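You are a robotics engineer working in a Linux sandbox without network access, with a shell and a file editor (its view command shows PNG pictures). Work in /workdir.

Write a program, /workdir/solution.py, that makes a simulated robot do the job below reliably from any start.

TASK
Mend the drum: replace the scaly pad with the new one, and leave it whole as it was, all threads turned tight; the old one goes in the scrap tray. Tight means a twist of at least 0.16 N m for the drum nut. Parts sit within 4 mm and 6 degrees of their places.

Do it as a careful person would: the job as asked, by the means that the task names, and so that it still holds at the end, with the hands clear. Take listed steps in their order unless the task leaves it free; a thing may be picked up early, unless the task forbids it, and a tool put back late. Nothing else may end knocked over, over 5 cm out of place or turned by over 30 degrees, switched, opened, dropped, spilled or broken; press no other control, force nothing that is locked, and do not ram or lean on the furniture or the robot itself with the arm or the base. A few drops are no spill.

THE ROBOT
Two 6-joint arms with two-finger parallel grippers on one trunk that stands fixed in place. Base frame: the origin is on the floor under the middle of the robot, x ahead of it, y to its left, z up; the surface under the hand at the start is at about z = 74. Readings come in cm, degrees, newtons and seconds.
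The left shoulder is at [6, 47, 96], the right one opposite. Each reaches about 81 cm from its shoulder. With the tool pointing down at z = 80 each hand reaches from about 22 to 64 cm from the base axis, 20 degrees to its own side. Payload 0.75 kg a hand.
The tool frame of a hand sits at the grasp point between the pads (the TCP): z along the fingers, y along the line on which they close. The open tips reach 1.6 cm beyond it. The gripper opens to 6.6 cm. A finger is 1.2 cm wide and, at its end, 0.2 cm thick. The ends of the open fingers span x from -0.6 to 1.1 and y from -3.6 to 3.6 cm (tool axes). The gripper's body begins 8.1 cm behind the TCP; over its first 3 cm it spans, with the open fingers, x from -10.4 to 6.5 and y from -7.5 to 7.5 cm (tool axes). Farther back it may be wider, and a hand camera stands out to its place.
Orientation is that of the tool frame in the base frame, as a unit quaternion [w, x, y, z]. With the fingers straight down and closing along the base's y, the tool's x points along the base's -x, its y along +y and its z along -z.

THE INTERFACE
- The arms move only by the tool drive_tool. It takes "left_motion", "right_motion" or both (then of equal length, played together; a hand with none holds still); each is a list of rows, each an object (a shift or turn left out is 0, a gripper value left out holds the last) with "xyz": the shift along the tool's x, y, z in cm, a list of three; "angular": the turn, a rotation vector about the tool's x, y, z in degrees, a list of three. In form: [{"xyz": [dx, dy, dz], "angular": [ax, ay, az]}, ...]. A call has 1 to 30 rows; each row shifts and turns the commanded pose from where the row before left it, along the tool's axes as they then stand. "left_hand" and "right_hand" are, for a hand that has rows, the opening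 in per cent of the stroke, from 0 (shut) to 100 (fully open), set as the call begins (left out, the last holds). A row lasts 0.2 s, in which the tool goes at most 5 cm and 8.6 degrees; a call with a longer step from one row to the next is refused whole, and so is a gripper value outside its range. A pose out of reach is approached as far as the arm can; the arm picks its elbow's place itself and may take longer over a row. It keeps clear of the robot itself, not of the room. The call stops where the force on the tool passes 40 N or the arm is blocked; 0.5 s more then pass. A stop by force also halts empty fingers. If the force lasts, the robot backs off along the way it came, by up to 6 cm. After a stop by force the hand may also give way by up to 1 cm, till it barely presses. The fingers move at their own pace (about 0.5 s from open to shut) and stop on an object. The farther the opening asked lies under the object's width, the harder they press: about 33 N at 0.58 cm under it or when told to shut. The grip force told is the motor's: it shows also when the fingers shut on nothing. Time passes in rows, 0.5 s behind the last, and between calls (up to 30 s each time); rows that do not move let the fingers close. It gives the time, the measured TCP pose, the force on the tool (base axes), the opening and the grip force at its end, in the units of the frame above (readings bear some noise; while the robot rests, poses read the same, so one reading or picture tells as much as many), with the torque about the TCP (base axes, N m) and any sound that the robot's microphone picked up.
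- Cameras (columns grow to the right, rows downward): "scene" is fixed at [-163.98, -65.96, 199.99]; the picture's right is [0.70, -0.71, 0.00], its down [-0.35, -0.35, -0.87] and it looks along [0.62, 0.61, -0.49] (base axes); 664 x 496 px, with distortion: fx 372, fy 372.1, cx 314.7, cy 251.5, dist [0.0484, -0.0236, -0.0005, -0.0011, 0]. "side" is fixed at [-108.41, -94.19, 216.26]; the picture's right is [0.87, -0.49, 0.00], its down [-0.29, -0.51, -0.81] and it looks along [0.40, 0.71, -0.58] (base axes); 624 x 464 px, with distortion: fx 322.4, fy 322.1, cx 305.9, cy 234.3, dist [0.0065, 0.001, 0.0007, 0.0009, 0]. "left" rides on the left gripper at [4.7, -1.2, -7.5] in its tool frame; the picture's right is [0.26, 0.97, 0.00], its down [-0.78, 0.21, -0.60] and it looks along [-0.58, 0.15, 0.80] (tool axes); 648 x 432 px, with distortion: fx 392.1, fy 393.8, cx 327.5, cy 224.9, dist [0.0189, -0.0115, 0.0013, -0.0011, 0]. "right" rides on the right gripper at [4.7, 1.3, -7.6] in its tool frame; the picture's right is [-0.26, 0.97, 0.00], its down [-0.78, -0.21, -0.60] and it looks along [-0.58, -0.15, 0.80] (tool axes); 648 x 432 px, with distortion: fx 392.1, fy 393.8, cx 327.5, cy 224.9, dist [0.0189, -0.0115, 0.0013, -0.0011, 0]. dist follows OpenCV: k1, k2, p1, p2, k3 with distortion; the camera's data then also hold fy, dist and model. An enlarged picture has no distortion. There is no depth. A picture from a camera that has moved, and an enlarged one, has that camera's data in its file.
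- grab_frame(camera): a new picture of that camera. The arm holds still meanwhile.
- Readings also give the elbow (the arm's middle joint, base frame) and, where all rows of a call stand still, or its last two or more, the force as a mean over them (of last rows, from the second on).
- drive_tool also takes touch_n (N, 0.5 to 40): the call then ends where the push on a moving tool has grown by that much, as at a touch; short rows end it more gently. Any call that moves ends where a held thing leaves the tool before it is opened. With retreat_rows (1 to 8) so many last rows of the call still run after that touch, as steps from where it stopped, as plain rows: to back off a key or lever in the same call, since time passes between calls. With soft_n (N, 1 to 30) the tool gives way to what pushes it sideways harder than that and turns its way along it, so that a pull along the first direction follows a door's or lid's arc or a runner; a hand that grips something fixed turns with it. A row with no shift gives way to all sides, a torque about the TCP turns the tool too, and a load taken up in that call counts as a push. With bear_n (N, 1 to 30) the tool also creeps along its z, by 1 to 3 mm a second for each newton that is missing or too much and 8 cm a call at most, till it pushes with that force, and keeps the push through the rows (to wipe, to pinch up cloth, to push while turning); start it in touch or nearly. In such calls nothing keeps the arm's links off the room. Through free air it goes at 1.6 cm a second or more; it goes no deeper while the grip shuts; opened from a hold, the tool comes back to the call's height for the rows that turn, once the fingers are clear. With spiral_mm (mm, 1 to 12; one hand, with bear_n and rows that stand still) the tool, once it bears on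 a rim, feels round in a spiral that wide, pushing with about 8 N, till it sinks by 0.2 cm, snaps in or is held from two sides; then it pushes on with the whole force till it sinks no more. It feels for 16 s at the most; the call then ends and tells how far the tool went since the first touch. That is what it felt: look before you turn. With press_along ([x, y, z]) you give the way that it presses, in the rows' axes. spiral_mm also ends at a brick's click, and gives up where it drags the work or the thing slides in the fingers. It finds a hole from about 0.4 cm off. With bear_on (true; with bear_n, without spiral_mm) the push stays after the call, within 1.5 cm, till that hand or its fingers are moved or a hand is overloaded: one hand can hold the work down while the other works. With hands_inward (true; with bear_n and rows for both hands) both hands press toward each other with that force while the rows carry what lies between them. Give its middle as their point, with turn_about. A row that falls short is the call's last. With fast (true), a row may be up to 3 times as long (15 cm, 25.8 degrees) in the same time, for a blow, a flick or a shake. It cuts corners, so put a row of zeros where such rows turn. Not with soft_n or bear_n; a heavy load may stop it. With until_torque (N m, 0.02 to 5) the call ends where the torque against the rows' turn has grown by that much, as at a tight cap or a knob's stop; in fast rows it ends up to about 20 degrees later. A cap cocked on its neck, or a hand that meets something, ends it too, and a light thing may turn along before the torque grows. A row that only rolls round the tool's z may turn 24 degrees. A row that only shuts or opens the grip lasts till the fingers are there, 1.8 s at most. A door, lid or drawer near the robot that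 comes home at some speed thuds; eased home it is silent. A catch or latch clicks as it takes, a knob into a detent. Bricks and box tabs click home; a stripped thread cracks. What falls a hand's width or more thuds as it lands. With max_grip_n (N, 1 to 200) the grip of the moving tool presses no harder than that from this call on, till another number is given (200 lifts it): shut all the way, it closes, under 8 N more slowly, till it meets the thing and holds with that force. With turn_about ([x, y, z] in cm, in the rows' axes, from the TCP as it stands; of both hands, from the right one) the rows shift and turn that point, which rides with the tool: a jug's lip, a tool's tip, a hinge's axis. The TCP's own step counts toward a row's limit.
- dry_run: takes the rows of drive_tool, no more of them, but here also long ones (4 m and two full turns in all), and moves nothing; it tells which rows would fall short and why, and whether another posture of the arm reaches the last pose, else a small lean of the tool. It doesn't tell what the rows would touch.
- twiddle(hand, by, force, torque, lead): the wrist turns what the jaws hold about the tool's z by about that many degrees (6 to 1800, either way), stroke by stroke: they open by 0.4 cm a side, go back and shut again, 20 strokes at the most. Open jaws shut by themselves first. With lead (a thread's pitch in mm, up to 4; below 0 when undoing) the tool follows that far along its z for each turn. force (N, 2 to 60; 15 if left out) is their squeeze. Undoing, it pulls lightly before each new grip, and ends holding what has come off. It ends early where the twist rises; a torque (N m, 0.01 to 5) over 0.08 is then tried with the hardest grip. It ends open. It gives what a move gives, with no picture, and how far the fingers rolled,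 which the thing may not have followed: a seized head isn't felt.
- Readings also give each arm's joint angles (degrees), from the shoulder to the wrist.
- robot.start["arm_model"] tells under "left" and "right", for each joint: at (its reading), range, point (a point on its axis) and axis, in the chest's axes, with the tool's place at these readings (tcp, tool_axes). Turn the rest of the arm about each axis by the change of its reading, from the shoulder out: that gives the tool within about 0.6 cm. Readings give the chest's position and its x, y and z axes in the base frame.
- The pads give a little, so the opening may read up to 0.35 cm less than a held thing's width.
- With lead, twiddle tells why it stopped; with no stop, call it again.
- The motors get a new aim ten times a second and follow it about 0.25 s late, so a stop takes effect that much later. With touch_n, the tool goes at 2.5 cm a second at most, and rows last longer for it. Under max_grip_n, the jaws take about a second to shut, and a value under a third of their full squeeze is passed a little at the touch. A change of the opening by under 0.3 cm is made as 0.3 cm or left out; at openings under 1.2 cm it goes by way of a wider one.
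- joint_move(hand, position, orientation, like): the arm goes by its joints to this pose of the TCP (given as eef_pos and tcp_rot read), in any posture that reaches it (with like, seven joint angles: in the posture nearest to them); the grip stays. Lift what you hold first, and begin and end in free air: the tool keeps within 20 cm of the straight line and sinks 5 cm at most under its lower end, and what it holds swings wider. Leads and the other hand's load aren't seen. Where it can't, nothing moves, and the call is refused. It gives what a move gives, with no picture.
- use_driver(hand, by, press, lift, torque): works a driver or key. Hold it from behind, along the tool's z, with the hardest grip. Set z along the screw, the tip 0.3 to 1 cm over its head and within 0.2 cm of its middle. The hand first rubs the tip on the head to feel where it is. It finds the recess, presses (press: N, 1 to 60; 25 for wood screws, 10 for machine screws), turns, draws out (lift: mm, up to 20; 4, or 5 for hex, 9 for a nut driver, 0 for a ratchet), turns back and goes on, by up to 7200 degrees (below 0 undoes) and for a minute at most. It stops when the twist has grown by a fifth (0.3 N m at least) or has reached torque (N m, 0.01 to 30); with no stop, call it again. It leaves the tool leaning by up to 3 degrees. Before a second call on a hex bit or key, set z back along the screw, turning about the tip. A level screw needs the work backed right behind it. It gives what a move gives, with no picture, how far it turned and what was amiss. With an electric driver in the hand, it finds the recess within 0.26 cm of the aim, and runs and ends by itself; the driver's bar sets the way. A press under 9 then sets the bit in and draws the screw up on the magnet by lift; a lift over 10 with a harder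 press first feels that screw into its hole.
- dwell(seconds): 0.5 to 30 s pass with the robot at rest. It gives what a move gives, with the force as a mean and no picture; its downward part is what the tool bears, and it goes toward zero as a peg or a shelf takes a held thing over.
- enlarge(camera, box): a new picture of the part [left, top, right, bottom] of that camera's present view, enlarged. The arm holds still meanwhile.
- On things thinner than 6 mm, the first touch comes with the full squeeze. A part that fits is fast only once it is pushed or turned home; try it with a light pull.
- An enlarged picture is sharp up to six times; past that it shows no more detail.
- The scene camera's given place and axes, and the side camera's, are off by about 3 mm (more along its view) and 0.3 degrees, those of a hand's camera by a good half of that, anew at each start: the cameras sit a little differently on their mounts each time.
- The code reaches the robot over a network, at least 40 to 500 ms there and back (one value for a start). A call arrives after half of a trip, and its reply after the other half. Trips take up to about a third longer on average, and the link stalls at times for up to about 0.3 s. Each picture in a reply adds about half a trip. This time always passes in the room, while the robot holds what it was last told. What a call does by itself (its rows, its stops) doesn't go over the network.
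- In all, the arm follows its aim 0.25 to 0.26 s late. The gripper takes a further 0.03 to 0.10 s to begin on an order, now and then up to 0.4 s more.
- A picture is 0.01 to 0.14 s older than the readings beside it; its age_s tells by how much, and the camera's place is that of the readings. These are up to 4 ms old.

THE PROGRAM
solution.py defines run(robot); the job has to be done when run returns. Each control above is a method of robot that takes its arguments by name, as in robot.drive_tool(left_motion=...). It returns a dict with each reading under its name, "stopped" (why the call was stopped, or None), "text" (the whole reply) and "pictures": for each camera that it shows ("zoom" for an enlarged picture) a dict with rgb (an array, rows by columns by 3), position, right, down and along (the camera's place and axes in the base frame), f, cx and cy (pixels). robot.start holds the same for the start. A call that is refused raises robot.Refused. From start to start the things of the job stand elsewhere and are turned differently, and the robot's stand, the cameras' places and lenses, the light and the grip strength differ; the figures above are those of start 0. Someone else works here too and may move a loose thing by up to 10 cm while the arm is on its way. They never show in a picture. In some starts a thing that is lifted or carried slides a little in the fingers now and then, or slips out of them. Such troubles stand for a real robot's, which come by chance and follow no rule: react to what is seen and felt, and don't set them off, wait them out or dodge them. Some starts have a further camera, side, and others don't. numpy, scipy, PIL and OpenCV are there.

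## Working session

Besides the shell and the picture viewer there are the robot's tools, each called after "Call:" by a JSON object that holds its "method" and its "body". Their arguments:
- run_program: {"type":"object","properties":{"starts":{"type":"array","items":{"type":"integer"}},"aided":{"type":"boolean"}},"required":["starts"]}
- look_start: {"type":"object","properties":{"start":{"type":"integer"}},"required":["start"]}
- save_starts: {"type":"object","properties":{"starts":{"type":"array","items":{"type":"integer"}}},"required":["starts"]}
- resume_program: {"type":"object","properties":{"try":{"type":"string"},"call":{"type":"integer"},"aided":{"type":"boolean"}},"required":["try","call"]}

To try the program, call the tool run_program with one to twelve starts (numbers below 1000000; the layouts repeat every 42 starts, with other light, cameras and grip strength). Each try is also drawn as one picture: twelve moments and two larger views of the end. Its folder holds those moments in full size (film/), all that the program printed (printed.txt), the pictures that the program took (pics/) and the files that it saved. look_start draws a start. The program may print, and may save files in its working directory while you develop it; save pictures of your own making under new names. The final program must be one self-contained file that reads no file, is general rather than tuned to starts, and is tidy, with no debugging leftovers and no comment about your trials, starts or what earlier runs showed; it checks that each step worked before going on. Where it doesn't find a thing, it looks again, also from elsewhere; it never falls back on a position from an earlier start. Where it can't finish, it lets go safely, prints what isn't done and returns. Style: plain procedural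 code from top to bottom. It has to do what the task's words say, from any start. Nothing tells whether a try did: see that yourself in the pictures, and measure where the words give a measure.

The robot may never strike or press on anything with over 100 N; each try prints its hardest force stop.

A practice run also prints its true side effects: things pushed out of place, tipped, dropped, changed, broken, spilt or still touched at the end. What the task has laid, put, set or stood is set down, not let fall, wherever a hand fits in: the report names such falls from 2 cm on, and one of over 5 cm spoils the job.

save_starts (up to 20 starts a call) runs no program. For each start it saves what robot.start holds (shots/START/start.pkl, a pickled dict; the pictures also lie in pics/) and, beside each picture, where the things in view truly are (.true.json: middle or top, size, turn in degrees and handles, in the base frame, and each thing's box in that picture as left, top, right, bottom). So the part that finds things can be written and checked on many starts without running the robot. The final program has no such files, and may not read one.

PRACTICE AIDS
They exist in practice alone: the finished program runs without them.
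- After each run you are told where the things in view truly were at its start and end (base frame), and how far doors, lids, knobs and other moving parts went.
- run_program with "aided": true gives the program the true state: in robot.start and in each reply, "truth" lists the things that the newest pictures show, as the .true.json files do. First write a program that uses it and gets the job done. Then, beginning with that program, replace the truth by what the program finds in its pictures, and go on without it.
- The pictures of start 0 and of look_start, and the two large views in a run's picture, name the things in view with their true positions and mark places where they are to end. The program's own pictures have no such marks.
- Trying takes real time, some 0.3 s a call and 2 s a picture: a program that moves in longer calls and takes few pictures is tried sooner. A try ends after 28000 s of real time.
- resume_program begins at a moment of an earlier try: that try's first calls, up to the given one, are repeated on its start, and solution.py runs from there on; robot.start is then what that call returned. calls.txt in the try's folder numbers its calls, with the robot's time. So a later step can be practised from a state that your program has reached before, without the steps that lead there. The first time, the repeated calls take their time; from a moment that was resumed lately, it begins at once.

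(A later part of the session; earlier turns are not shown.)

```bash
cd /workdir && sed -n 420,900p sol.py
```

```text
    hull = cv2.convexHull(np.clip(project(view, points), -5000, 5000).astype(np.int32))
    cv2.fillConvexPoly(view.covered, hull, 1)
    cv2.polylines(view.covered, [hull], True, 1, 2 * margin)


def finger_edges(arm):
    closed = (STROKE - link.now[arm.name + '_opening']) / 2
    return (FINGERS + np.array([[[0, closed, 0]], [[0, -closed, 0]]])) * [1, -arm.side, 1]


def view_of(arm, picture):
    p, rot = pose(arm)
    view = new_view(picture, p + rot @ arm.eye, rot @ arm.eye_axes)
    view.q, view.tcp, view.rot = joints(arm), p, rot
    for finger in finger_edges(arm):
        ends = [finger[1] + 3.5 * (finger[0] - finger[1]), finger[2] + 2.6 * (finger[3] - finger[2])]
        cover(view, p + np.vstack([finger, ends]) @ rot.T, 4)
    return view


def look(arm):
    return view_of(arm, link.robot.grab_frame(camera=arm.name)['pictures'][arm.name])


def blurred(view):
    """The view at a third of its size, for things that are too near to match their model to the pixel."""
    small = SimpleNamespace(**vars(view))
    small.image = cv2.resize(view.image, None, fx=1 / 3, fy=1 / 3, interpolation=cv2.INTER_AREA)
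    small.covered = np.uint8(cv2.resize(255 * view.covered, small.image.shape[1::-1], interpolation=cv2.INTER_AREA) > 0)
    small.focal, small.centre = view.focal / 3, (view.centre - 1) / 3
    return small


def zoom(arm, view, point, radius):
    """An enlarged view of what lies within radius of a point."""
    half = radius * view.focal[0] / np.linalg.norm(point - view.eye) * np.array([1.5, 1])
    middle = np.clip(project(view, point), half, view.image.shape[1::-1] - half)
    box = np.r_[middle - half, middle + half].astype(int).tolist()
    return view_of(arm, link.robot.enlarge(camera=arm.name, box=box)['pictures']['zoom'])


def sample(image, pixels, mode=cv2.INTER_LINEAR):
    pixels = pixels.astype(np.float32)
    return cv2.remap(image, pixels[..., 0], pixels[..., 1], mode, borderMode=cv2.BORDER_REPLICATE)


def find_edges(view, points, tangents, window):
    """Look for an edge across each model point. Gives how far off it is (pixels), how clear it is,
    and how that distance changes as the point moves."""
    pixels = project(view, points)
    along = project(view, points + .01 * tangents) - pixels
    along /= np.linalg.norm(along, axis=1)[:, None] + 1e-12
    normal = along[:, ::-1] * [1, -1]
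    rate = np.stack([((project(view, points + .01 * e) - pixels) * normal).sum(1) * 100 for e in np.eye(3)], 1)
    steps = np.arange(-window - 2, window + 2.01, .5)
    lines = pixels[:, None] + steps[None, :, None] * normal[:, None]
    profile = sum(sample(view.image, lines + shift * along[:, None]) for shift in (-1.5, 0, 1.5)) / 3
    slope = 2 * np.linalg.norm(gaussian_filter1d(profile, 1.6, axis=1, order=1), axis=2)
    peak = np.zeros(slope.shape, bool)
    peak[:, 3:-3] = (slope[:, 3:-3] >= slope[:, 2:-4]) & (slope[:, 3:-3] > slope[:, 4:-2])
    peak &= sample(view.covered, lines, cv2.INTER_NEAREST) == 0
    score = peak * np.minimum(slope, 12 * view.grain + .2 * slope) * np.exp(-.5 * (steps / (.7 * window)) ** 2)
    row, best = np.arange(len(points)), np.clip(score.argmax(1), 1, len(steps) - 2)
    before, top, after = slope[row, best - 1], slope[row, best], slope[row, best + 1]
    distance = steps[best] + .25 * np.clip((before - after) / np.minimum(before - 2 * top + after, -1e-6), -1, 1)
    return distance, peak[row, best] * top / view.grain, rate


def robust_step(rates, distances, weights, scale, stiffness, pull):
    """Least-squares step in which outliers count for little; stiffness draws it toward pull."""
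    x = np.zeros(rates.shape[1])
    for spread in (2 * scale, 1.5 * scale, scale, scale, scale, scale):
        w = weights / (1 + ((rates @ x - distances) / spread) ** 2) / max(scale, 1) ** 2
        x = np.linalg.solve(rates.T @ (w[:, None] * rates) + stiffness, rates.T @ (w * distances) + stiffness @ pull)
    return x


def calibrate_camera(arm, picture):
    """Find the camera's place on the hand from the edges of the open fingers. False if they aren't found."""
    arm.eye_axes = read_pose(arm)[1].T @ camera_axes(picture)
    mount = MOUNT * [1, -arm.side, 1]
    view = new_view(picture, mount, arm.eye_axes)
    points, tangents = [], []
    for finger in finger_edges(arm):
        for a, b, count, end in zip(finger[:-1], finger[1:], (12, 6, 12), (.12, .2, .12)):
            points += [a + t * (b - a) for t in np.linspace(end, 1 - end, count)]
            tangents += [b - a] * count
    best = -1
    for seed in np.vstack([np.zeros(3), .35 * np.eye(3), -.35 * np.eye(3)]):
        view.eye = mount + seed
        for window in (20, 16, 10, 5, 3):
            distance, clear, rate = find_edges(view, np.array(points), np.array(tangents), window)
            view.eye = view.eye + robust_step(-rate, distance, 1. * (clear > 3), window / 5, 2 * np.eye(3), mount - view.eye)
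        support = np.mean((np.abs(distance) < 1) & (clear > 3))
        if support > best:
            best, arm.eye = support, view.eye
        if best > .9:
            break
    return best > .65


def find_fingers(arm):
    """Calibrate the hand's camera, against further backgrounds if the fingers don't stand out."""
    p, rot = pose(arm)
    for swing in (20, -20, 40, -40, 0):
        if calibrate_camera(arm, link.robot.grab_frame(camera=arm.name)['pictures'][arm.name]):
            return
        reach(arm, p, turn(swing * UP) @ rot, opening=STROKE)
    raise Trouble('the fingers of the %s hand are not seen' % arm.name)


# ---------------------------------------------------------------- finding round parts

def circle(x, y, radius, z, count):
    angles = np.linspace(0, 2 * np.pi, count, endpoint=False)
    outward = np.stack([np.cos(angles), np.sin(angles), np.zeros(count)], 1)
    return radius * outward + [x, y, z], outward


def rims(part):
    return np.vstack([circle(0, 0, radius, z, 24)[0] for radius, low, high in part.solids for z in (low, high)])


def hidden(points, eye, solids):
    """Which of the points lie behind or inside one of the cylinders."""
    ray = eye - points
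    a, b = (ray[:, :2] ** 2).sum(1), (points[:, :2] * ray[:, :2]).sum(1)
    result = np.zeros(len(points), bool)
    for radius, low, high in solids:
        square = b * b - a * ((points[:, :2] ** 2).sum(1) - (radius - .03) ** 2)
        root = np.sqrt(np.maximum(square, 0))
        t0, t1 = (low + .02 - points[:, 2]) / ray[:, 2], (high - .02 - points[:, 2]) / ray[:, 2]
        enter = np.maximum(np.maximum((-b - root) / a, np.minimum(t0, t1)), 0)
        leave = np.minimum(np.minimum((-b + root) / a, np.maximum(t0, t1)), 1)
        result |= (square > 0) & (enter < leave)
    return result


def outline(shape, eye, focal):
    """Points and tangents along the edges of a shape that can be seen from eye."""
    per_cm = .18 * focal / np.linalg.norm(eye - [0, 0, shape.solids[0][2]])
    points, tangents = [], []
    arcs = [(ring, 0) for ring in shape.rings]
    for radius, low, high in shape.solids:
        if (0, 0, radius, high) not in shape.rings:
            arcs.append(((0, 0, radius, high), -1 if eye[2] > high else 1))
        if (0, 0, radius, low) not in shape.rings:
            arcs.append(((0, 0, radius, low), 1 if eye[2] > low else -1))
        count = int((high - low) * per_cm * np.hypot(*eye[:2]) / np.linalg.norm(eye - [0, 0, high]))
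        if count > 1 and np.hypot(*eye[:2]) > 1.3 * radius:
            for side in (-1, 1):
                angle = np.degrees(np.arctan2(eye[1], eye[0]) + side * np.arccos(radius / np.hypot(*eye[:2])))
                points.append(radius * heading(angle) + np.linspace(low, high, count + 2)[1:-1, None] * UP)
                tangents.append(np.tile(UP, (count, 1)))
    for ring, half in arcs:
        rim, outward = circle(*ring, int(np.clip(2 * np.pi * ring[2] * per_cm, 12, 130)))
        keep = half * ((eye - rim) * outward).sum(1) >= 0
        points.append(rim[keep])
        tangents.append(np.cross(UP, outward[keep]))
    points, tangents = np.vstack(points), np.vstack(tangents)
    keep = ~hidden(points, eye, shape.solids + getattr(shape, 'screens', []))
    return points[keep], tangents[keep]


def measure(view, shape, p, rot, window):
    points, tangents = outline(shape, np.linalg.solve(rot, view.eye - p), view.focal[0])
    points, tangents = points @ rot.T, tangents @ rot.T
    keep = sample(view.covered, project(view, p + points)[None], cv2.INTER_NEAREST)[0] == 0
    if not keep.any():
        return np.zeros(0), np.zeros(0), np.zeros((0, 6)), len(keep)
    distance, clear, rate = find_edges(view, p + points[keep], tangents[keep], window)
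    return distance, clear, np.hstack([rate, np.radians(np.cross(points[keep], rate))]), len(keep)


def fit(views, shape, p, rot=UPRIGHT, play=ON_TABLE, windows=(8, 5, 3, 2)):
    """Draw a shape onto the edges in the views. play tells how far it may be off along, and turned
    about, the camera's level direction of sight, its side and the vertical. The result holds the
    shape's foot and axes, the share of its outline that is in view, and the share of that on edges."""
    side = np.cross(UP, views[0].rot[:, 1])
    frame = np.kron(np.eye(2), turn([0, 0, np.degrees(np.arctan2(side[1], side[0]))]))
    stiffness = frame @ np.diag(.6 / np.array(play) ** 2) @ frame.T
    total = np.zeros(6)
    for window in tuple(windows) + (None,):
        distance, clear, rate, count = zip(*[measure(view, shape, p, rot, window or 4) for view in views])
        distance, clear, rate = np.concatenate(distance), np.concatenate(clear), np.vstack(rate)
        if window:
            x = robust_step(rate, distance, np.clip((clear - 2) / 3, 0, 1), window / 4, stiffness, -total)
            p, rot, total = p + x[:3], turn(x[3:]) @ rot, total + x
    on_edge = (np.abs(distance) < 1) & (clear > 3)
    return SimpleNamespace(p=p, rot=rot, seen=len(distance) / sum(count), support=on_edge.sum() / max(len(distance), 20),
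                           merit=2 * on_edge.sum() - len(distance))


def best_of(fits):
    return max(fits, key=lambda found: found.merit)


def fit_wheel(view, shape, foot, play, windows):
    """Fit the wheel by its rim, turn it till its holes match those in the picture, then fit the whole shape."""
    level = play if play is UNKNOWN else play[:3] + (.05, .05, 10)
    rim = fit([view], SimpleNamespace(solids=shape.solids[:1], rings=[]), foot, UPRIGHT, level, windows)
    holes = SimpleNamespace(solids=shape.solids[:1], rings=HOLES, screens=shape.solids + getattr(shape, 'screens', []))
    scores = []
    for angle in range(0, 60, 3):
        distance, clear = measure(view, holes, rim.p, rim.rot @ turn([0, 0, angle]), 4)[:2]
        scores.append((np.clip(clear - 2, 0, 6) * np.exp(-distance ** 2 / 8)).sum())
    found = fit([view], holes, rim.p, rim.rot @ turn([0, 0, 3 * np.argmax(scores)]), level, (6, 4))
    return fit([view], shape, found.p, found.rot, play, (4, 3, 2, 2))


def plan(view, centre, half, cell):
    """The picture as a map of the level plane through centre: places, colours and what isn't covered."""
    steps = np.arange(-half, half + cell / 2, cell)
    places = centre + np.stack(np.meshgrid(steps, steps, [0], indexing='xy'), -1)[:, :, 0]
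    pixels = project(view, places)
    blur = .4 * cell * view.focal[0] / np.linalg.norm(centre - view.eye)
    return (places, sample(cv2.GaussianBlur(view.image, (0, 0), max(blur, .5)), pixels),
            sample(view.covered, pixels, cv2.INTER_NEAREST) == 0)


def tint(colours):
    return 2 * np.log((colours[..., [0, 2]] + 4) / (colours[..., 1:2] + 4))


def spot(view, part, foot, radius):
    """The likeliest places of a part's foot within radius of foot, by its round face and its colour."""
    size, height = part.face
    cell = size / 10
    places, colours, free = plan(view, foot + height * UP, radius + 1.4 * size, cell)
    gx, gy = cv2.Sobel(colours, cv2.CV_32F, 1, 0) / 8, cv2.Sobel(colours, cv2.CV_32F, 0, 1) / 8
    inner = cv2.erode(free.astype(np.float32), np.ones((3, 3)))
    weight = inner / ((gx * gx + gy * gy).sum(2) + (4 * view.grain) ** 2)
    x, y = np.meshgrid(np.arange(-13., 14), np.arange(-13., 14))
    ring = np.exp(-.5 * (np.hypot(x, y) - 10) ** 2) / (x * x + y * y + 1e-9)

    def gather(image, kernel):
        return cv2.filter2D(image.astype(np.float32), -1, kernel, borderType=cv2.BORDER_CONSTANT)

    whole = ring * (x * x + y * y)
    edge = gather((gx * gx - gy * gy).sum(2) * weight, ring * (x * x - y * y))
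    edge += gather(2 * (gx * gy).sum(2) * weight, ring * 2 * x * y)
    edge /= .7 * gather(inner, whole) + .3 * whole.sum()
    disc = 1. * (np.hypot(x, y) < 9.3) * (np.hypot(x, y) >= 10 * part.bore / size)
    alike = np.exp(-.5 * ((tint(colours) - part.tint) ** 2).sum(2) / .22 ** 2)
    score = edge * gather(alike * free, disc) / (.7 * gather(free, disc) + .3 * disc.sum())
    score *= np.linalg.norm(places[..., :2] - foot[:2], axis=2) <= radius
    peaks = (score == cv2.dilate(score, np.ones((7, 7)))) & (score > max(.03, .5 * score.max()))
    return (places[peaks] - height * UP)[np.argsort(-score[peaks])[:3]]


def locate(view, part, foot, radius, play=ON_TABLE, shape=None):
    """Find an upright part whose foot is within radius of the given place, or give None."""
    shape = shape or part
    pixels = part.face[0] * view.focal[0] / np.linalg.norm(foot + part.face[1] * UP - view.eye)
    windows = [w for w in (20, 14, 9, 6, 4) if w < max(pixels / 6, 5)]
    best = None
    for rise in (0, -.6, .6):
        for place in spot(view, part, foot + rise * max(play[2], .6) * UP, radius):
            if part is WHEEL:
                found = fit_wheel(view, shape, place, play, windows)
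            else:
                found = fit([view], shape, place, UPRIGHT, play, windows + [3, 2])
            if found.seen > .3 and found.support > (best.support if best else FAIR):
                best = found
        if best and best.support > GOOD:
            break
    return best


def refit(view, shape, p, rot, play, shifts):
    """Fit a shape where it is expected, and if that is poor, also from each of the shifted places."""
    best = fit([view], shape, p, rot, play, (6, 4, 3, 2))
    if best.support < GOOD:
        for shift in shifts:
            found = fit([view], shape, p + shift, rot, play, (5, 3, 2))
            if found.seen > .3 and found.support > best.support + .02:
                best = found
    return best if best.support > FAIR else None


def has_colour(view, part, foot):
    """Whether the picture shows a part's colour where that part would be if it stood at foot."""
    size, height = part.face
    face = foot + circle(0, 0, .6 * size + .4 * part.bore, height / 2, 24)[0]
    return np.mean(np.linalg.norm(tint(sample(view.image, project(view, face)[None])) - part.tint, axis=2) < .42) > .7


def stack(seated, loose):
    """The wheel, the axle and the seated parts as one shape. Loose parts only hide what lies behind them."""
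    shape = SimpleNamespace(solids=list(WHEEL.solids), rings=list(WHEEL.rings), screens=[])
    for part in seated:
        rise = part.seat - WHEEL.seat
        shape.solids += [(radius, low + rise, high + rise) for radius, low, high in part.solids]
        shape.rings += [(x, y, radius, z + rise) for x, y, radius, z in part.rings[:1]]
    for part in loose:
        rise = part.seat - WHEEL.seat
        shape.screens.append((part.face[0] + .2, rise, rise + part.face[1] + (NUT_RUN if part is NUT else .2)))
    if BUSH not in seated:
        shape.solids.append((.3, PIN_TOP - 1.6 - WHEEL.seat, PIN_TOP - .1 - WHEEL.seat))
    return shape


# ---------------------------------------------------------------- calibration

def note_sighting(arm, view, wheel):
    arm.sightings.append((view.q, view.rot.T @ (wheel.p - view.tcp), view.rot.T @ wheel.rot[:, 2]))


def sighted(arm, sighting, offset):
    """The wheel's foot and axis by one sighting, if the joints read wrong by offset."""
    q, foot, axis = sighting
    p, rot, _ = forward(arm, q + offset)
    return p + rot @ foot, rot @ axis


def fit_offsets(arms):
    """Find the errors of the joint readings that make all sightings show one upright wheel."""
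    def misses(x):
        result = [x[2:] / 1.8]
        for arm, offset in zip(arms, x[2:].reshape(-1, 6)):
            for sighting in arm.sightings:
                foot, axis = sighted(arm, sighting, offset)
                result += [(foot - [x[0], x[1], WHEEL.seat]) / .1, axis[:2] / .006]
        return np.concatenate(result)

    first = sighted(arms[0], arms[0].sightings[0], arms[0].offset)[0]
    x = least_squares(misses, np.r_[first[:2], np.zeros(6 * len(arms))], loss='soft_l1', f_scale=2).x
    for arm, offset in zip(arms, x[2:].reshape(-1, 6)):
        arm.offset = offset
        arm.drum = sighted(arm, arm.sightings[-1], offset)[0]
    return misses(x)


def view_from(arm, target, pitch, distance, swing=0):
    """Look at target from that distance, with the fingers raised by at least pitch."""
    ray = arm.eye_axes @ [0, -.2, .98]
    for pitch in range(pitch, 65, 3):
        rot = pointing(bearing(arm, target) + swing, pitch)
        p = target - rot @ (distance * ray + arm.eye)
        if stretch(arm, p, rot) < 57.5:
            break
    try:
        go_over(arm, p, rot, opening=STROKE)
    except OutOfReach:
        pass
    return look(arm)


def find_drum(arms, arm):
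    """Search the table for the drum's wheel, and calibrate the arm on a first view of it."""
    gazes = [other.drum for other in arms if other.drum is not None]
    gazes += [np.array([x, y, WHEEL.seat]) for x, y in ((41, 0), (41, -15), (41, 15), (30, 0), (54, 0))]
    for gaze in gazes:
        view = view_from(arm, gaze, 0, 36)
        wheel = locate(view, WHEEL, gaze, 16, UNKNOWN, stack(ORDER[1:], []))
        if wheel and wheel.seen > .6:
            note_sighting(arm, view, wheel)
            fit_offsets([other for other in arms if other.sightings])
            return
    raise Trouble('the drum was not found')


def calibrate(arms, arm):
    rest_of_stack = stack(ORDER[1:], [])
    arm.sightings, arm.offset = [], np.zeros(6)
    find_drum(arms, arm)
    for pitch, distance, swing in ((24, 25, 0), (5, 27, -30 * arm.side), (5, 27, 30 * arm.side), (0, 24, 0)):
        view = view_from(arm, arm.drum + 1.2 * UP, pitch, distance, swing)
        wheel = locate(view, WHEEL, arm.drum, 4, UNKNOWN, rest_of_stack)
        if wheel:
            note_sighting(arm, view, wheel)
            fit_offsets([other for other in arms if other.sightings])
    if len(arm.sightings) < 3:
        raise Trouble('the %s arm could not be calibrated' % arm.name)


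# ---------------------------------------------------------------- the surroundings

def bare_table(views, centre):
    """A map round centre: its places, and how far from each the smooth, bare table top goes on."""
    bare, rough = False, False
    for view in views:
        places, colours, free = plan(view, centre, 24, .5)
        free = cv2.erode(free.astype(np.uint8), np.ones((3, 3)), borderValue=0) > 0
        shades, tints = np.log(colours + 4), tint(colours)
        slope = np.hypot(cv2.Sobel(shades, cv2.CV_32F, 1, 0), cv2.Sobel(shades, cv2.CV_32F, 0, 1)).max(2) / 8
        near = free & (np.linalg.norm(places - centre, axis=2) < 11) & (np.linalg.norm(tints - TABLE_TINT, axis=2) < .4)
        usual = np.median(tints[near], axis=0) if near.any() else TABLE_TINT
        bare = bare | free & (np.linalg.norm(tints - usual, axis=2) < .08)
        rough = rough | free & (slope > .014)
    return places, .5 * cv2.distanceTransform(cv2.medianBlur(np.uint8(bare & ~rough), 3), cv2.DIST_L2, 5)


def choose_places(arm, parts, margin=3.5):
    """Give each part a free place on the table beside the board, with that margin if there is so much.
    Where none is seen, the parts keep the places they have."""
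    centre = at_height(arm.drum + [0, 52 * arm.side, 0], TABLE)
    views = []
    for swing in (-12, 12, 0, -25, 25):
        target = at_height(arm.shoulder + 36 * heading(bearing(arm, centre) + swing), TABLE)
        views.append(view_from(arm, target, -10, 40))
        places, room = bare_table(views, centre)
        away = np.linalg.norm((places - arm.shoulder)[..., :2], axis=2)
        room *= (places[..., 0] > 31) & (away > 28) & (away < 50) & (np.linalg.norm((places - PAD.place)[..., :2], axis=2) > 18)
        for other in ORDER:
            if other not in parts:
                taken = other.home if other.home is not None and off_axle(arm, other.place) < 4 else other.place
                room = np.minimum(room, np.linalg.norm(places - taken, axis=2) - other.face[0] - 1)
        chosen = []
        for part in sorted(parts, key=lambda part: -part.face[0]):
            size = part.face[0]
            score = np.minimum(room - size, margin) - .04 * np.abs(away - 31 - 2 * size)
            best = np.unravel_index(score.argmax(), score.shape)
            if room[best] > size + 2:
                chosen.append((part, places[best]))
            room = np.minimum(room, np.linalg.norm(places - places[best], axis=2) - size - 1)
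        if len(views) > 1 and len(chosen) == len(parts):
            for part, place in chosen:
                part.home = place
            return
    if any(part.home is None for part in parts):
        raise Trouble('there is no free place on the table for the parts')


def in_reach(arm, place, margin):
    return np.linalg.norm((place - arm.shoulder)[:2]) < 60 + margin and STAND[0] - margin < place[0] < 60 + margin


def search(arm, part, foot, play):
    """Find the new pad or the wheel, looking ever farther round the place where it should be.
    The wheel may have either side up."""
    for centre in foot + 13 * ROUND_ABOUT[np.r_[0, 3, 4, 1, 2, 8:14]]:
        if not in_reach(arm, centre, 5):
            continue
        view = view_from(arm, centre + part.face[1] * UP, 0, 20 + 2.6 * part.face[0])
        found = locate(view, part, centre, 22, play)
        if found and part is WHEEL:
            found = best_of([found, fit([view], part, found.p + 2 * found.rot[:, 2], found.rot @ UPTURNED, play)])
        if found and found.seen > .55 and found.support > .7 and in_reach(arm, found.p, 4):
            return found
    raise Astray('the %s was not found' % part.name)


def find_tray(arm):
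    """Make the middle of the scrap tray's floor the old pad's home. If that pad now hides it, the home stays."""
    for x, y in ((0, 26), (0, 33), (0, 19), (7, 26), (-7, 26)):
        centre = at_height(arm.drum + [x, y * arm.side, 0], BOARD + 2.2)
        places, colours, free = plan(view_from(arm, centre, -5, 42), centre, 26, .4)
        red = np.uint8(free & (np.linalg.norm(tint(colours) - TRAY_TINT, axis=2) < .42))
        count, labels, stats, _ = cv2.connectedComponentsWithStats(cv2.morphologyEx(red, cv2.MORPH_OPEN, np.ones((3, 3))))
        if count > 1:
            patch = places[labels == 1 + stats[1:, cv2.CC_STAT_AREA].argmax()]
            middle, size, _ = cv2.minAreaRect(patch[:, :2].astype(np.float32))
            if 16.5 < min(size) and max(size) < 22:
                OLD_PAD.home = at_height(middle, BOARD + .4)
                return
    if OLD_PAD.home is None:
        raise Trouble('the scrap tray was not found')


# ---------------------------------------------------------------- handling the wheel and the small parts

def on_axle(arm, z):
    """The point of the drum's axis at the height z, by this arm's last sight of the drum."""
    return arm.drum + (z - WHEEL.seat) * UP


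def off_axle(arm, point):
    return np.linalg.norm((point - arm.drum)[:2])


def working(arm, place, swing=0):
    return pointing(bearing(arm, place) + swing, PITCH)


def note_drum(arm, wheel):
    """Take the axle's place, at the height of its thread, from a close sight of the wheel."""
    arm.drum = wheel.p + 5.5 * (wheel.rot[:, 2] - UP)


def spin(found):
```

```bash
cd /workdir && sed -n 900,1400p sol.py
```

```text
def spin(found):
    """How far a measured part is turned about the vertical."""
    return np.degrees(np.arctan2(found.rot[1, 0], found.rot[0, 0]))


def see_on_axle(arm, part):
    """Measure the drum from close above. Gives the wheel if the part is on the axle, else None."""
    shape = stack([], ORDER[1:ORDER.index(part) + 1])
    for attempt in range(3):
        go_over(arm, on_axle(arm, PIN_TOP + 5 + 3 * attempt), working(arm, arm.drum), opening=STROKE)
        view = look(arm)
        wheel = locate(view, WHEEL, arm.drum, 2.5, ON_DRUM, shape)
        if wheel and abs(wheel.p[2] - WHEEL.seat) < 1:
            note_drum(arm, wheel)
            foot = on_axle(arm, part.seat + NUT_RUN / 2 * (part is NUT))
            return wheel if part is WHEEL or has_colour(view, part, foot) else None
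    if part is not WHEEL:
        raise Trouble('the drum could not be measured')


def hover(arm, part, foot, rot):
    """Stand with the open fingers just over a part."""
    p = foot + (part.pinch + 1.5) * UP - rot @ PINCH
    reach(arm, p, rot, 1.5, opening=part.width + 2)
    settle(arm, p, rot, .2, .5, 3)


def close_on(arm, part, foot, axes=UPRIGHT, widths=None):
    """Grip a part across its width, or across any width in the range that is given."""
    p, rot = pose(arm)
    width, (least, most) = grip(arm, 0), widths or (part.width - .35, 1.07 * part.width)
    if not least < width < most:
        raise Trouble('the fingers did not close on the %s as they should' % part.name)
    arm.holds = SimpleNamespace(part=part, p=rot.T @ (foot - p) * [1, 0, 1], rot=rot.T @ axes,
                                least=max(width - .6, EMPTY))


def come_down(arm, p, rot):
    """Settle on a pose from just over it, but no lower than what is under the fingers lets them."""
    for across, along in ((.08, .12), (.14, .17), (.18, .22)):
        settle(arm, p, rot, across, along, 8, TOUCH)
        if link.now['stopped']:
            raise Trouble('something is in the way of the fingers')
        if load(arm) > TOUCH:
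            return ease(arm)
    if np.linalg.norm(pose(arm)[0] - p) > .3:
        raise Trouble('the fingers do not come to rest at their place')


def pinch(arm, part, foot, axes, rot):
    """Come down on a standing part and grip it."""
    come_down(arm, foot + part.pinch * UP - rot @ PINCH, rot)
    close_on(arm, part, foot, axes)


def see_held(arm, view):
    """Measure how the part sits in the fingers, and mark what it hides in the view."""
    held = arm.holds
    shifts = [view.rot @ [x, 0, z] for x in (-.3, 0, .3) for z in (-.3, 0, .3, .6)]
    found = refit(view, held.part, view.tcp + view.rot @ held.p, view.rot @ held.rot, IN_HAND, shifts)
    if found:
        held.p, held.rot = view.rot.T @ (found.p - view.tcp), view.rot.T @ found.rot
    cover(view, view.tcp + (held.p + rims(held.part) @ held.rot.T) @ view.rot.T, 5)


def carrying(arm, foot):
    """The tool's pose at which the held part stands upright with its foot at the given place."""
    rot = working(arm, foot)
    rot = turn(np.degrees(np.cross(rot @ arm.holds.rot[:, 2], UP))) @ rot
    return foot - rot @ arm.holds.p, rot


def slide(arm, p, rot):
    """Go straight up or down in short steps, as along the axle. False if something is in the way."""
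    start = pose(arm)[0][2]
    for z in np.linspace(start, p[2], int(np.ceil(abs(p[2] - start) / 1.4)) + 1)[1:]:
        travel(arm, at_height(p, z), rot, .7)
        settle(arm, at_height(p, z), rot, .15, .5, 2)
        if abs(load(arm)) > 2.5 * TOUCH:
            return False
    return True


def go_up(arm, height):
    p, rot = pose(arm)
    reach(arm, p + height * UP, rot, 1.)


def open_on(arm, gap):
    """Open the fingers by so much."""
    part = arm.holds.part
    part.place, arm.holds = held_foot(arm), None
    grip(arm, part.width + gap)


def let_go(arm):
    ease(arm)
    open_on(arm, 2)
    go_up(arm, 4)


def see_wheel_below(arm):
    """With a part in the hand, measure that part and the wheel under it."""
    view, part = look(arm), arm.holds.part
    see_held(arm, view)
    return part is not WHEEL and locate(view, WHEEL, arm.drum, 1.5, ON_DRUM, stack([], ORDER[1:ORDER.index(part)]))


def lift_off(arm):
    """Draw the held part up off the axle."""
    part = arm.holds.part
    foot = at_height(arm.drum, PIN_TOP - part.mouth + .8)
    p, rot = pose(arm)
    if part is NUT:
        slide(arm, p + 1.2 * UP, rot)
        wheel = see_wheel_below(arm)
        if wheel and wheel.p[2] > arm.drum[2] + .55:
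            slide(arm, p, rot)
            raise Trouble('the nut is still on its thread')
    if not slide(arm, at_height(p, (foot - rot @ arm.holds.p)[2]), rot):
        raise Trouble('the %s sticks on the axle' % part.name)
    reach(arm, *carrying(arm, at_height(foot, PIN_TOP + 3.5)))
    see_held(arm, look(arm))


def set_down(arm):
    """Stand the held part on its place on the table."""
    part = arm.holds.part
    go_over(arm, *carrying(arm, part.home + 4 * UP))
    see_held(arm, look(arm))
    reach(arm, *carrying(arm, part.home + 1.2 * UP), 1.)
    if dive(arm, 2.5):
        raise Trouble('the %s did not meet the table' % part.name)
    let_go(arm)


def off_board(arm, points):
    """How far points lie beside the kit's board; below 0 they are over it."""
    return (np.abs((points - arm.drum)[..., :2] - BOARD_MIDDLE) - BOARD_HALF).max(-1)


def off_tray(points):
    return (np.abs(points - OLD_PAD.home)[..., :2] - TRAY_HALF).max(-1)


def obstacles(arm, points, taken):
    """For the robot's stand and each thing on the table but the one to be taken: how far the points lie
    beside it, and how far above it."""
    rounds = [(arm.drum, 7, WHEEL.seat), (arm.drum, 1.5, PIN_TOP)]
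    rounds += [(thing.place, thing.face[0], thing.place[2] + thing.face[1])
               for thing in ORDER + [PAD, OLD_PAD] if thing is not taken and off_axle(arm, thing.place) > 2]
    bodies = [(np.linalg.norm((points - centre)[:, :2], axis=1) - radius, top) for centre, radius, top in rounds]
    bodies += [(points[:, 0] - STAND[0], STAND[1]), (off_board(arm, points), BOARD),
               (off_tray(points) if off_tray(taken.place) > 0 else -.4 - off_tray(points), BOARD + 3.5)]
    return [(beside, points[:, 2] - top) for beside, top in bodies]


def clearance(arm, taken, p, rot):
    """How far the hand's body at this pose stays off all obstacles."""
    return min(np.maximum(beside, above).min() for beside, above in obstacles(arm, p + BODY @ rot.T, taken))


def finger_room(arm, taken, p, rot):
    """How far the fingers at this pose, opened for a part, stay beside all that stands higher than they do."""
    points = np.array([(x, side * (taken.width / 2 + 1 + y), z) for side in (-1, 1) for x, y, z in FINGER])
    return min(beside[above < -.2].min(initial=9) for beside, above in obstacles(arm, p + points @ rot.T, taken))


def clear_way(arm, part):
    """Tool axes with which a standing part can be picked up in the usual way. None if there is no room for that."""
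    for swing in (0, 30, -30, 60, -60, 90):
        rot = working(arm, part.place, swing)
        p = part.place + part.pinch * UP - rot @ PINCH
        room = min(clearance(arm, part, p, rot), finger_room(arm, part, p, rot))
        if room > 1 and off_axle(arm, part.place) > 12 and stretch(arm, at_height(p, CARRY), rot) < 58:
            return rot


def pick_up(arm, part):
    """Find a part that is off the drum, stand it up on a free place if need be, and lift it."""
    again = False
    for _ in range(10):
        if part.fallen or clear_way(arm, part) is None:
            found = hunt(arm, part)
            part.place = found.p
            part.fallen = again or found.rot[2, 2] < .8 or clear_way(arm, part) is None
            again = not part.fallen
            if part.fallen:
                rescue(arm, part, found)
                continue
        view = view_from(arm, part.place + part.face[1] * UP, PITCH, 13 + part.face[0])
        found = locate(view, part, part.place, 3)
        if not found or np.linalg.norm(found.p - part.place) > 1.2:
            part.place, part.fallen = found.p if found else part.place, not found
            continue
        part.place = found.p
        rot = clear_way(arm, part)
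        if rot is None:
            continue
        hover(arm, part, found.p, rot)
        if refit(look(arm), part, found.p, found.rot, ON_TABLE, []):
            pinch(arm, part, found.p, found.rot, rot)
            reach(arm, *carrying(arm, part.place + 4 * UP), 1.)
            see_held(arm, look(arm))
            return
    raise Trouble('the %s could not be picked up' % part.name)


def thread_on(arm):
    """Get the hole of the held part over the axle's tip."""
    part = arm.holds.part
    for number, shift in enumerate(ROUND_ABOUT):
        if number % 5 == 0:
            go_over(arm, *carrying(arm, on_axle(arm, PIN_TOP + 3.5)))
            wheel = see_wheel_below(arm)
            if wheel:
                note_drum(arm, wheel)
            reach(arm, *carrying(arm, on_axle(arm, PIN_TOP - part.mouth + 1.)), 1.)
        aim = on_axle(arm, PIN_TOP - part.mouth + .4) + part.catch * turn(bearing(arm, arm.drum) * UP) @ shift
        settle(arm, *carrying(arm, aim), .05, .2, 8)
        if dive(arm, held_foot(arm)[2] - aim[2] + 1.):
            return
        ease(arm, aim[2] - held_foot(arm)[2] + .1)
    raise Trouble('the %s did not go onto the axle' % part.name)


def put_on(arm, height):
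    """Thread the held part onto the axle and work it down till its foot rests at that height."""
    thread_on(arm)
    for shift in ROUND_ABOUT[:10]:
        rest_at = on_axle(arm, height) + .15 * shift
        settle(arm, *carrying(arm, at_height(rest_at, held_foot(arm)[2])), .07, .4, 3)
        if held_foot(arm)[2] < rest_at[2] + 1 or slide(arm, *carrying(arm, rest_at + .5 * UP)):
            dive(arm, 1.5)
        if held_foot(arm)[2] < rest_at[2] - .7:
            break
        if held_foot(arm)[2] < rest_at[2] + .45:
            return
        ease(arm, .2)
    raise Trouble('the %s does not come to rest on its seat' % arm.holds.part.name)


# ---------------------------------------------------------------- parts that have fallen

def length(part):
    return part.solids[-1][2]


def blobs(view, part, centre, radius):
    """Places on the level plane through centre where something of the part's size and colour stands out."""
    size = part.face[0]
    places, colours, free = plan(view, centre, radius + 3 * size, size / 5)
    inner = cv2.GaussianBlur(colours, (0, 0), 3)
    contrast = np.log((inner + 4) / (cv2.medianBlur(np.uint8(colours), 27) + 4.))
    contrast = contrast.min(2) if part is BUSH else np.linalg.norm(contrast - contrast.mean(2, keepdims=True), axis=2)
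    score = contrast * np.exp(-.5 * ((tint(inner) - part.tint) ** 2).sum(2) / .3 ** 2)
    score *= free & (np.linalg.norm(places - centre, axis=2) < radius)
    peaks = (score == cv2.dilate(score, np.ones((11, 11)))) & (score > max(.03, .4 * score.max()))
    return places[peaks][np.argsort(-score[peaks])[:3]]


def candidates(view, part, centre, radius):
    """Where a part's middle may be: at the best round face, or at one of the blobs."""
    half = part.face[1] / 2 * UP
    return np.vstack([spot(view, part, centre - half, radius)[:1] + half, blobs(view, part, centre, radius)])


def end_for_end(views, fits):
    """Whether fits of the bush are the wrong way round. It is a cap, and its dark hole belongs at its foot."""
    holes, facings = [0], []
    for view, found in zip(views, fits):
        ray = view.eye - found.p
        facings.append(found.rot[:, 2] @ ray / np.linalg.norm(ray))
        size = 2 * int(.4 * view.focal[0] / np.linalg.norm(ray)) + 1
        shade = 2 * np.log(cv2.GaussianBlur(view.image.mean(2), (0, 0), 1.5) + 4)
        dips = cv2.morphologyEx(shade, cv2.MORPH_BLACKHAT, cv2.getStructuringElement(cv2.MORPH_ELLIPSE, (size, size)))
        end = project(view, found.p + length(BUSH) * found.rot[:, 2] * (facings[-1] > 0))
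        holes.append((abs(facings[-1]) > .2) * sample(dips, end + size / 12 * ROUND_ABOUT[None, :, :2]).max())
    return (max(holes) > .5) == (max(facings, key=abs) > 0)


def fit_ways(view, part, middle):
    """For each way in which a part can stand or lie, its best fit near middle."""
    ways = [UPRIGHT] + [UPTURNED] * (part is NUT)
    ways += [turn(yaw * UP) @ turn([0, 90, 0]) for yaw in range(0, 360 if part is NUT else 180, 30)]
    nearer = at_height(view.eye - middle, 0) / np.linalg.norm((view.eye - middle)[:2])
    starts = [place + shift * nearer for place in candidates(view, part, middle, 2.5)[:3] for shift in (0, .5, 1)]
    return [best_of(fit([view], part, start - length(part) / 2 * rot[:, 2], rot, FALLEN, (20, 14, 9, 6, 4, 3, 2))
                    for start in starts) for rot in ways if starts]


def centre_of(part, found):
    return found.p + length(part) / 2 * found.rot[:, 2]


def likeness(view, part, found):
    """The share of a fitted outline that lies on edges, less how far the colour within it is off the part's."""
    within = .75 * (found.p + rims(part) @ found.rot.T) + .25 * centre_of(part, found)
    return found.support - np.median(np.linalg.norm(tint(sample(view.image, project(view, within)[None])) - part.tint, axis=2))


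def triangulate(views, centres, lowest):
    """The place, not under the height lowest, at which several views put a thing, or None if they disagree.
    Each view tells the direction better than the distance."""
    rays = [(centre - view.eye) / np.linalg.norm(centre - view.eye) for centre, view in zip(centres, views)]
    weights = [np.eye(3) - .9 * np.outer(ray, ray) for ray in rays]
    place = np.linalg.solve(sum(weights), sum(weight @ centre for weight, centre in zip(weights, centres)))
    if all(np.linalg.norm(weight @ (centre - place)) < .7 for weight, centre in zip(weights, centres)):
        return place + max(lowest - place[2], 0) * sum(rays) / sum(rays)[2]


def examine(arm, part, middle):
    """Look at a place enlarged, from several sides. Gives the part's foot and axes, or None if it isn't there."""
    views, rows = [], []
    for swing in (0, -35, 35, -70, 70):
        view = zoom(arm, view_from(arm, middle, 0, 41, swing), middle, 6)
        row = fit_ways(view, part, middle)
        if row and likeness(view, part, best_of(row)) > part.likeness:
            views.append(view)
            rows.append(row)
            middle = centre_of(part, best_of(row))
        if len(views) == 3 or swing == 35 and not views:
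            break
    if len(views) < 2:
        return None
    fits = max(zip(*rows), key=lambda fits: sum(found.merit for found in fits))
    found, floor = best_of(fits), TABLE if off_board(arm, middle) > -.8 else BOARD
    height = length(part) / 2 if abs(found.rot[2, 2]) > .7 else part.face[0]
    middle = triangulate(views, [centre_of(part, each) for each in fits], floor + height)
    if middle is None:
        return None
    if part is BUSH and end_for_end(views, fits):
        found.rot = found.rot @ UPTURNED
    found.p = middle - length(part) / 2 * found.rot[:, 2]
    return found


def hunt(arm, part):
    """Search ever farther round the place where a part was last, and first on top of what stands near it."""
    if part is WHEEL:
        return search(arm, part, at_height(part.place, TABLE), UNKNOWN)
    tops = [thing.place + (thing.face[1] + .7) * UP for thing in (WHEEL, PAD, OLD_PAD) if off_axle(arm, thing.place) > 2]
    tops.append(on_axle(arm, WHEEL.seat + WHEEL.face[1] + .7))
    areas = [(top, 7.5, 0) for top in tops if np.linalg.norm((top - part.place)[:2]) < 20 and top[2] > TABLE + 5]
    shifts = ROUND_ABOUT[np.r_[0, 0, 0:5, 8:12, 6:8, 12:14]]
    areas += [(at_height(part.place + 11 * shift, BOARD + .2), 16, (0, 55, -55)[number % 3])
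              for number, shift in enumerate(shifts)]
    tried = []
    for gaze, radius, swing in areas:
        if not in_reach(arm, gaze, 5):
            continue
        for middle in candidates(view_from(arm, gaze, -10, 40, swing), part, gaze, radius):
            if in_reach(arm, middle, 1) and all(np.linalg.norm(middle - other) > 1 for other in tried):
                tried.append(middle)
                found = examine(arm, part, middle)
                if found:
                    return found
    raise Astray('the %s was not found' % part.name)


def grasps(arm, part, point, axis):
    """Ways to take a part that has this axis, those first that tip it farthest toward upright: the
    hand's heading, and its pitch at taking and at leaving."""
    if abs(axis[2]) < .5:
        top = np.degrees(np.arctan2(axis[1], axis[0]))
        raising, lowering, tips = [top], [top + 180], (70, 55)
        others = [top + 90, top - 90], [top + swing for swing in range(0, 360, 15) if swing % 90]
    else:
        swings = sorted(range(-165, 181, 15), key=lambda swing: abs(abs(swing) - 85))
        raising = lowering = [bearing(arm, point) + swing for swing in swings]
        others, tips = [], [88] if axis[2] < 0 else []
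    if part is WHEEL and tips:
        return [(yaw, first, last) for first, last in ((-42, 72), (50, -60)) for yaw in raising]
    ways = []
    for tip in tips:
        ways += [(yaw, 46 - tip, 46) for yaw in raising] + [(yaw, tip - 42, -42) for yaw in lowering]
    for yaws in (raising + lowering, *others):
        ways += [(yaw, pitch, pitch) for pitch in (0, 25, -20, 40, -35) for yaw in yaws]
    return ways


def taking(part, found, rot):
    """Where a tool with these axes pinches a part as it lies: an upturned wheel by the ring on its underside."""
    axis = found.rot[:, 2]
    if part is WHEEL and axis[2] < 0:
        return found.p + 3.83 * np.cross(axis, np.cross(rot[:, 1], axis)) - rot @ PINCH
    return found.p + axis * (part.pinch if axis[2] > .5 else length(part) / 2 - .15 * (axis[2] < -.5)) - rot @ PINCH


def leaving(part, found, rot):
    """Where a tool with these axes holds the part just over its free place, and where it goes after letting go.
    An upturned wheel is tipped past its edge, and rolls over to the side when it is let go."""
    p = part.home + (1.5 + (part.pinch if found.rot[2, 2] > .5 else part.face[0])) * UP - rot @ PINCH
    if part is WHEEL and found.rot[2, 2] < 0:
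        p = p + 7 * rot[:, 1]
        return [(p, rot), (p - 10 * at_height(rot[:, 2], 0) - 1.5 * UP, rot)]
    return [(p, rot), (p + 2.5 * UP, rot)]


def rescue_route(arm, part, found):
    """The hand's poses down to a part, and down to its free place and away."""
    def room(way):
        return min(.5, finger_room(arm, part, taking(part, found, pointing(*way[:2])), pointing(*way[:2])))

    start = pose(arm)
    above = part.home + 11 * UP, pointing(bearing(arm, part.home), 0)
    for yaw, first, last in sorted(grasps(arm, part, found.p, found.rot[:, 2]), key=room, reverse=True):
        take = pointing(yaw, first)
        p, back = taking(part, found, take), -take[:, 2]
        to_part = [start, (at_height(p + 7 * back, start[0][2]), take), (p + 7 * back, take), (p + 2.5 * back, take), (p, take)]
        if min(min(clearance(arm, part, *step) - 1, finger_room(arm, part, *step) + .3) for step in to_part) < 0:
            continue
        for side in (90, -90, 50, -50):
            leave = pointing(bearing(arm, part.home) + side, last)
            to_home = [above, (above[0], leave)] + leaving(part, found, leave)
            if min(clearance(arm, part, *step) for step in to_home[2:]) > 1 and can_go(arm, to_part + to_part[::-1] + to_home):
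                return to_part, to_home
    raise Astray('the %s lies where it cannot be gripped' % part.name)


def rescue(arm, part, found):
    """Bring a part that lies askew or in a tight spot to a free place, and tip it toward upright on the way."""
    choose_places(arm, [part], 8)
    nearest = min(np.linalg.norm((found.p - other)[:2]) for other in (arm.drum, PAD.place, OLD_PAD.place))
    crowded = nearest < 20 or found.p[0] < STAND[0] + 8
    above = at_height(found.p, PIN_TOP + 4 if crowded else TABLE + 13)
    for pitch in sorted(range(-40, 61, 5), key=abs):
        rot = pointing(bearing(arm, found.p), pitch)
        if 27 < stretch(arm, above, rot) < 56:
            break
    by_ring = part is WHEEL and found.rot[2, 2] < 0
    go_over(arm, above, rot, opening=2.3 if by_ring else part.width + 2)
    to_part, to_home = rescue_route(arm, part, found)
    for p, rot in to_part[1:-1]:
        reach(arm, p, rot, 1.5)
    view = look(arm)
    found = refit(blurred(view), part, found.p, found.rot, ON_TABLE, .5 * ROUND_ABOUT[1:14])
    if found:
        found = refit(view, part, found.p, found.rot, ON_TABLE, []) or found
        come_down(arm, taking(part, found, rot), rot)
        askew = min(length(part), part.width) - .35, np.hypot(length(part), part.width) + .35
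        close_on(arm, part, found.p, UPRIGHT, (EMPTY, .65) if by_ring else askew if found.rot[2, 2] < .5 else None)
    for p, rot in to_part[2::-1]:
        reach(arm, p, rot, 1.5)
    if found:
        go_over(arm, *to_home[0])
        for p, rot in to_home[1:3]:
            reach(arm, p, rot, 1.5)
        dive(arm, 3.)
        ease(arm)
        open_on(arm, 2)
        for p, rot in to_home[3:] + to_home[1::-1]:
            reach(arm, p, rot, 1.5)


# ---------------------------------------------------------------- bush and nut

def hold_down(arm):
    """Press on the wheel with the shut fingers, from the side."""
    yaw = bearing(arm, arm.drum) + 25 * arm.side
    p, rot = arm.drum + 3.5 * UP - 4.9 * heading(yaw), pointing(yaw, 69)
    go_over(arm, p - 9 * heading(yaw) + 3 * UP, rot, opening=0)
    reach(arm, p, rot, 1.5)
    settle(arm, p, rot, .25, .4, 3)
    if dive(arm, 2., 2 * TOUCH):
        raise Trouble('the second hand missed the wheel')


def withdraw(arm):
    ease(arm, .5)
    p, rot = pose(arm)
    reach(arm, p - 10 * rot[:, 2], rot)
    rest(arm)


def pull_bush(arm):
    """Pull the bush off its pin while the other hand keeps the drum in its nest."""
    foot = on_axle(arm, BUSH.seat)
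    try:
        hold_down(arm.mate)
        hover(arm, BUSH, foot, working(arm, foot))
        pinch(arm, BUSH, foot, UPRIGHT, working(arm, foot))
        link.heard = ''
        for _ in range(14):
            heave(arm, .5)
            if 'pop' in link.heard or held_foot(arm)[2] > foot[2] + 1:
                break
        lift_off(arm)
    finally:
        withdraw(arm.mate)


def press_home(arm):
    """Push the bush down till it snaps in."""
    for _ in range(20):
        if 'snap' in link.heard:
            return
        if load(arm) > 6 * TOUCH:
            break
        heave(arm, -.4)
    raise Trouble('the bush does not snap in')
```

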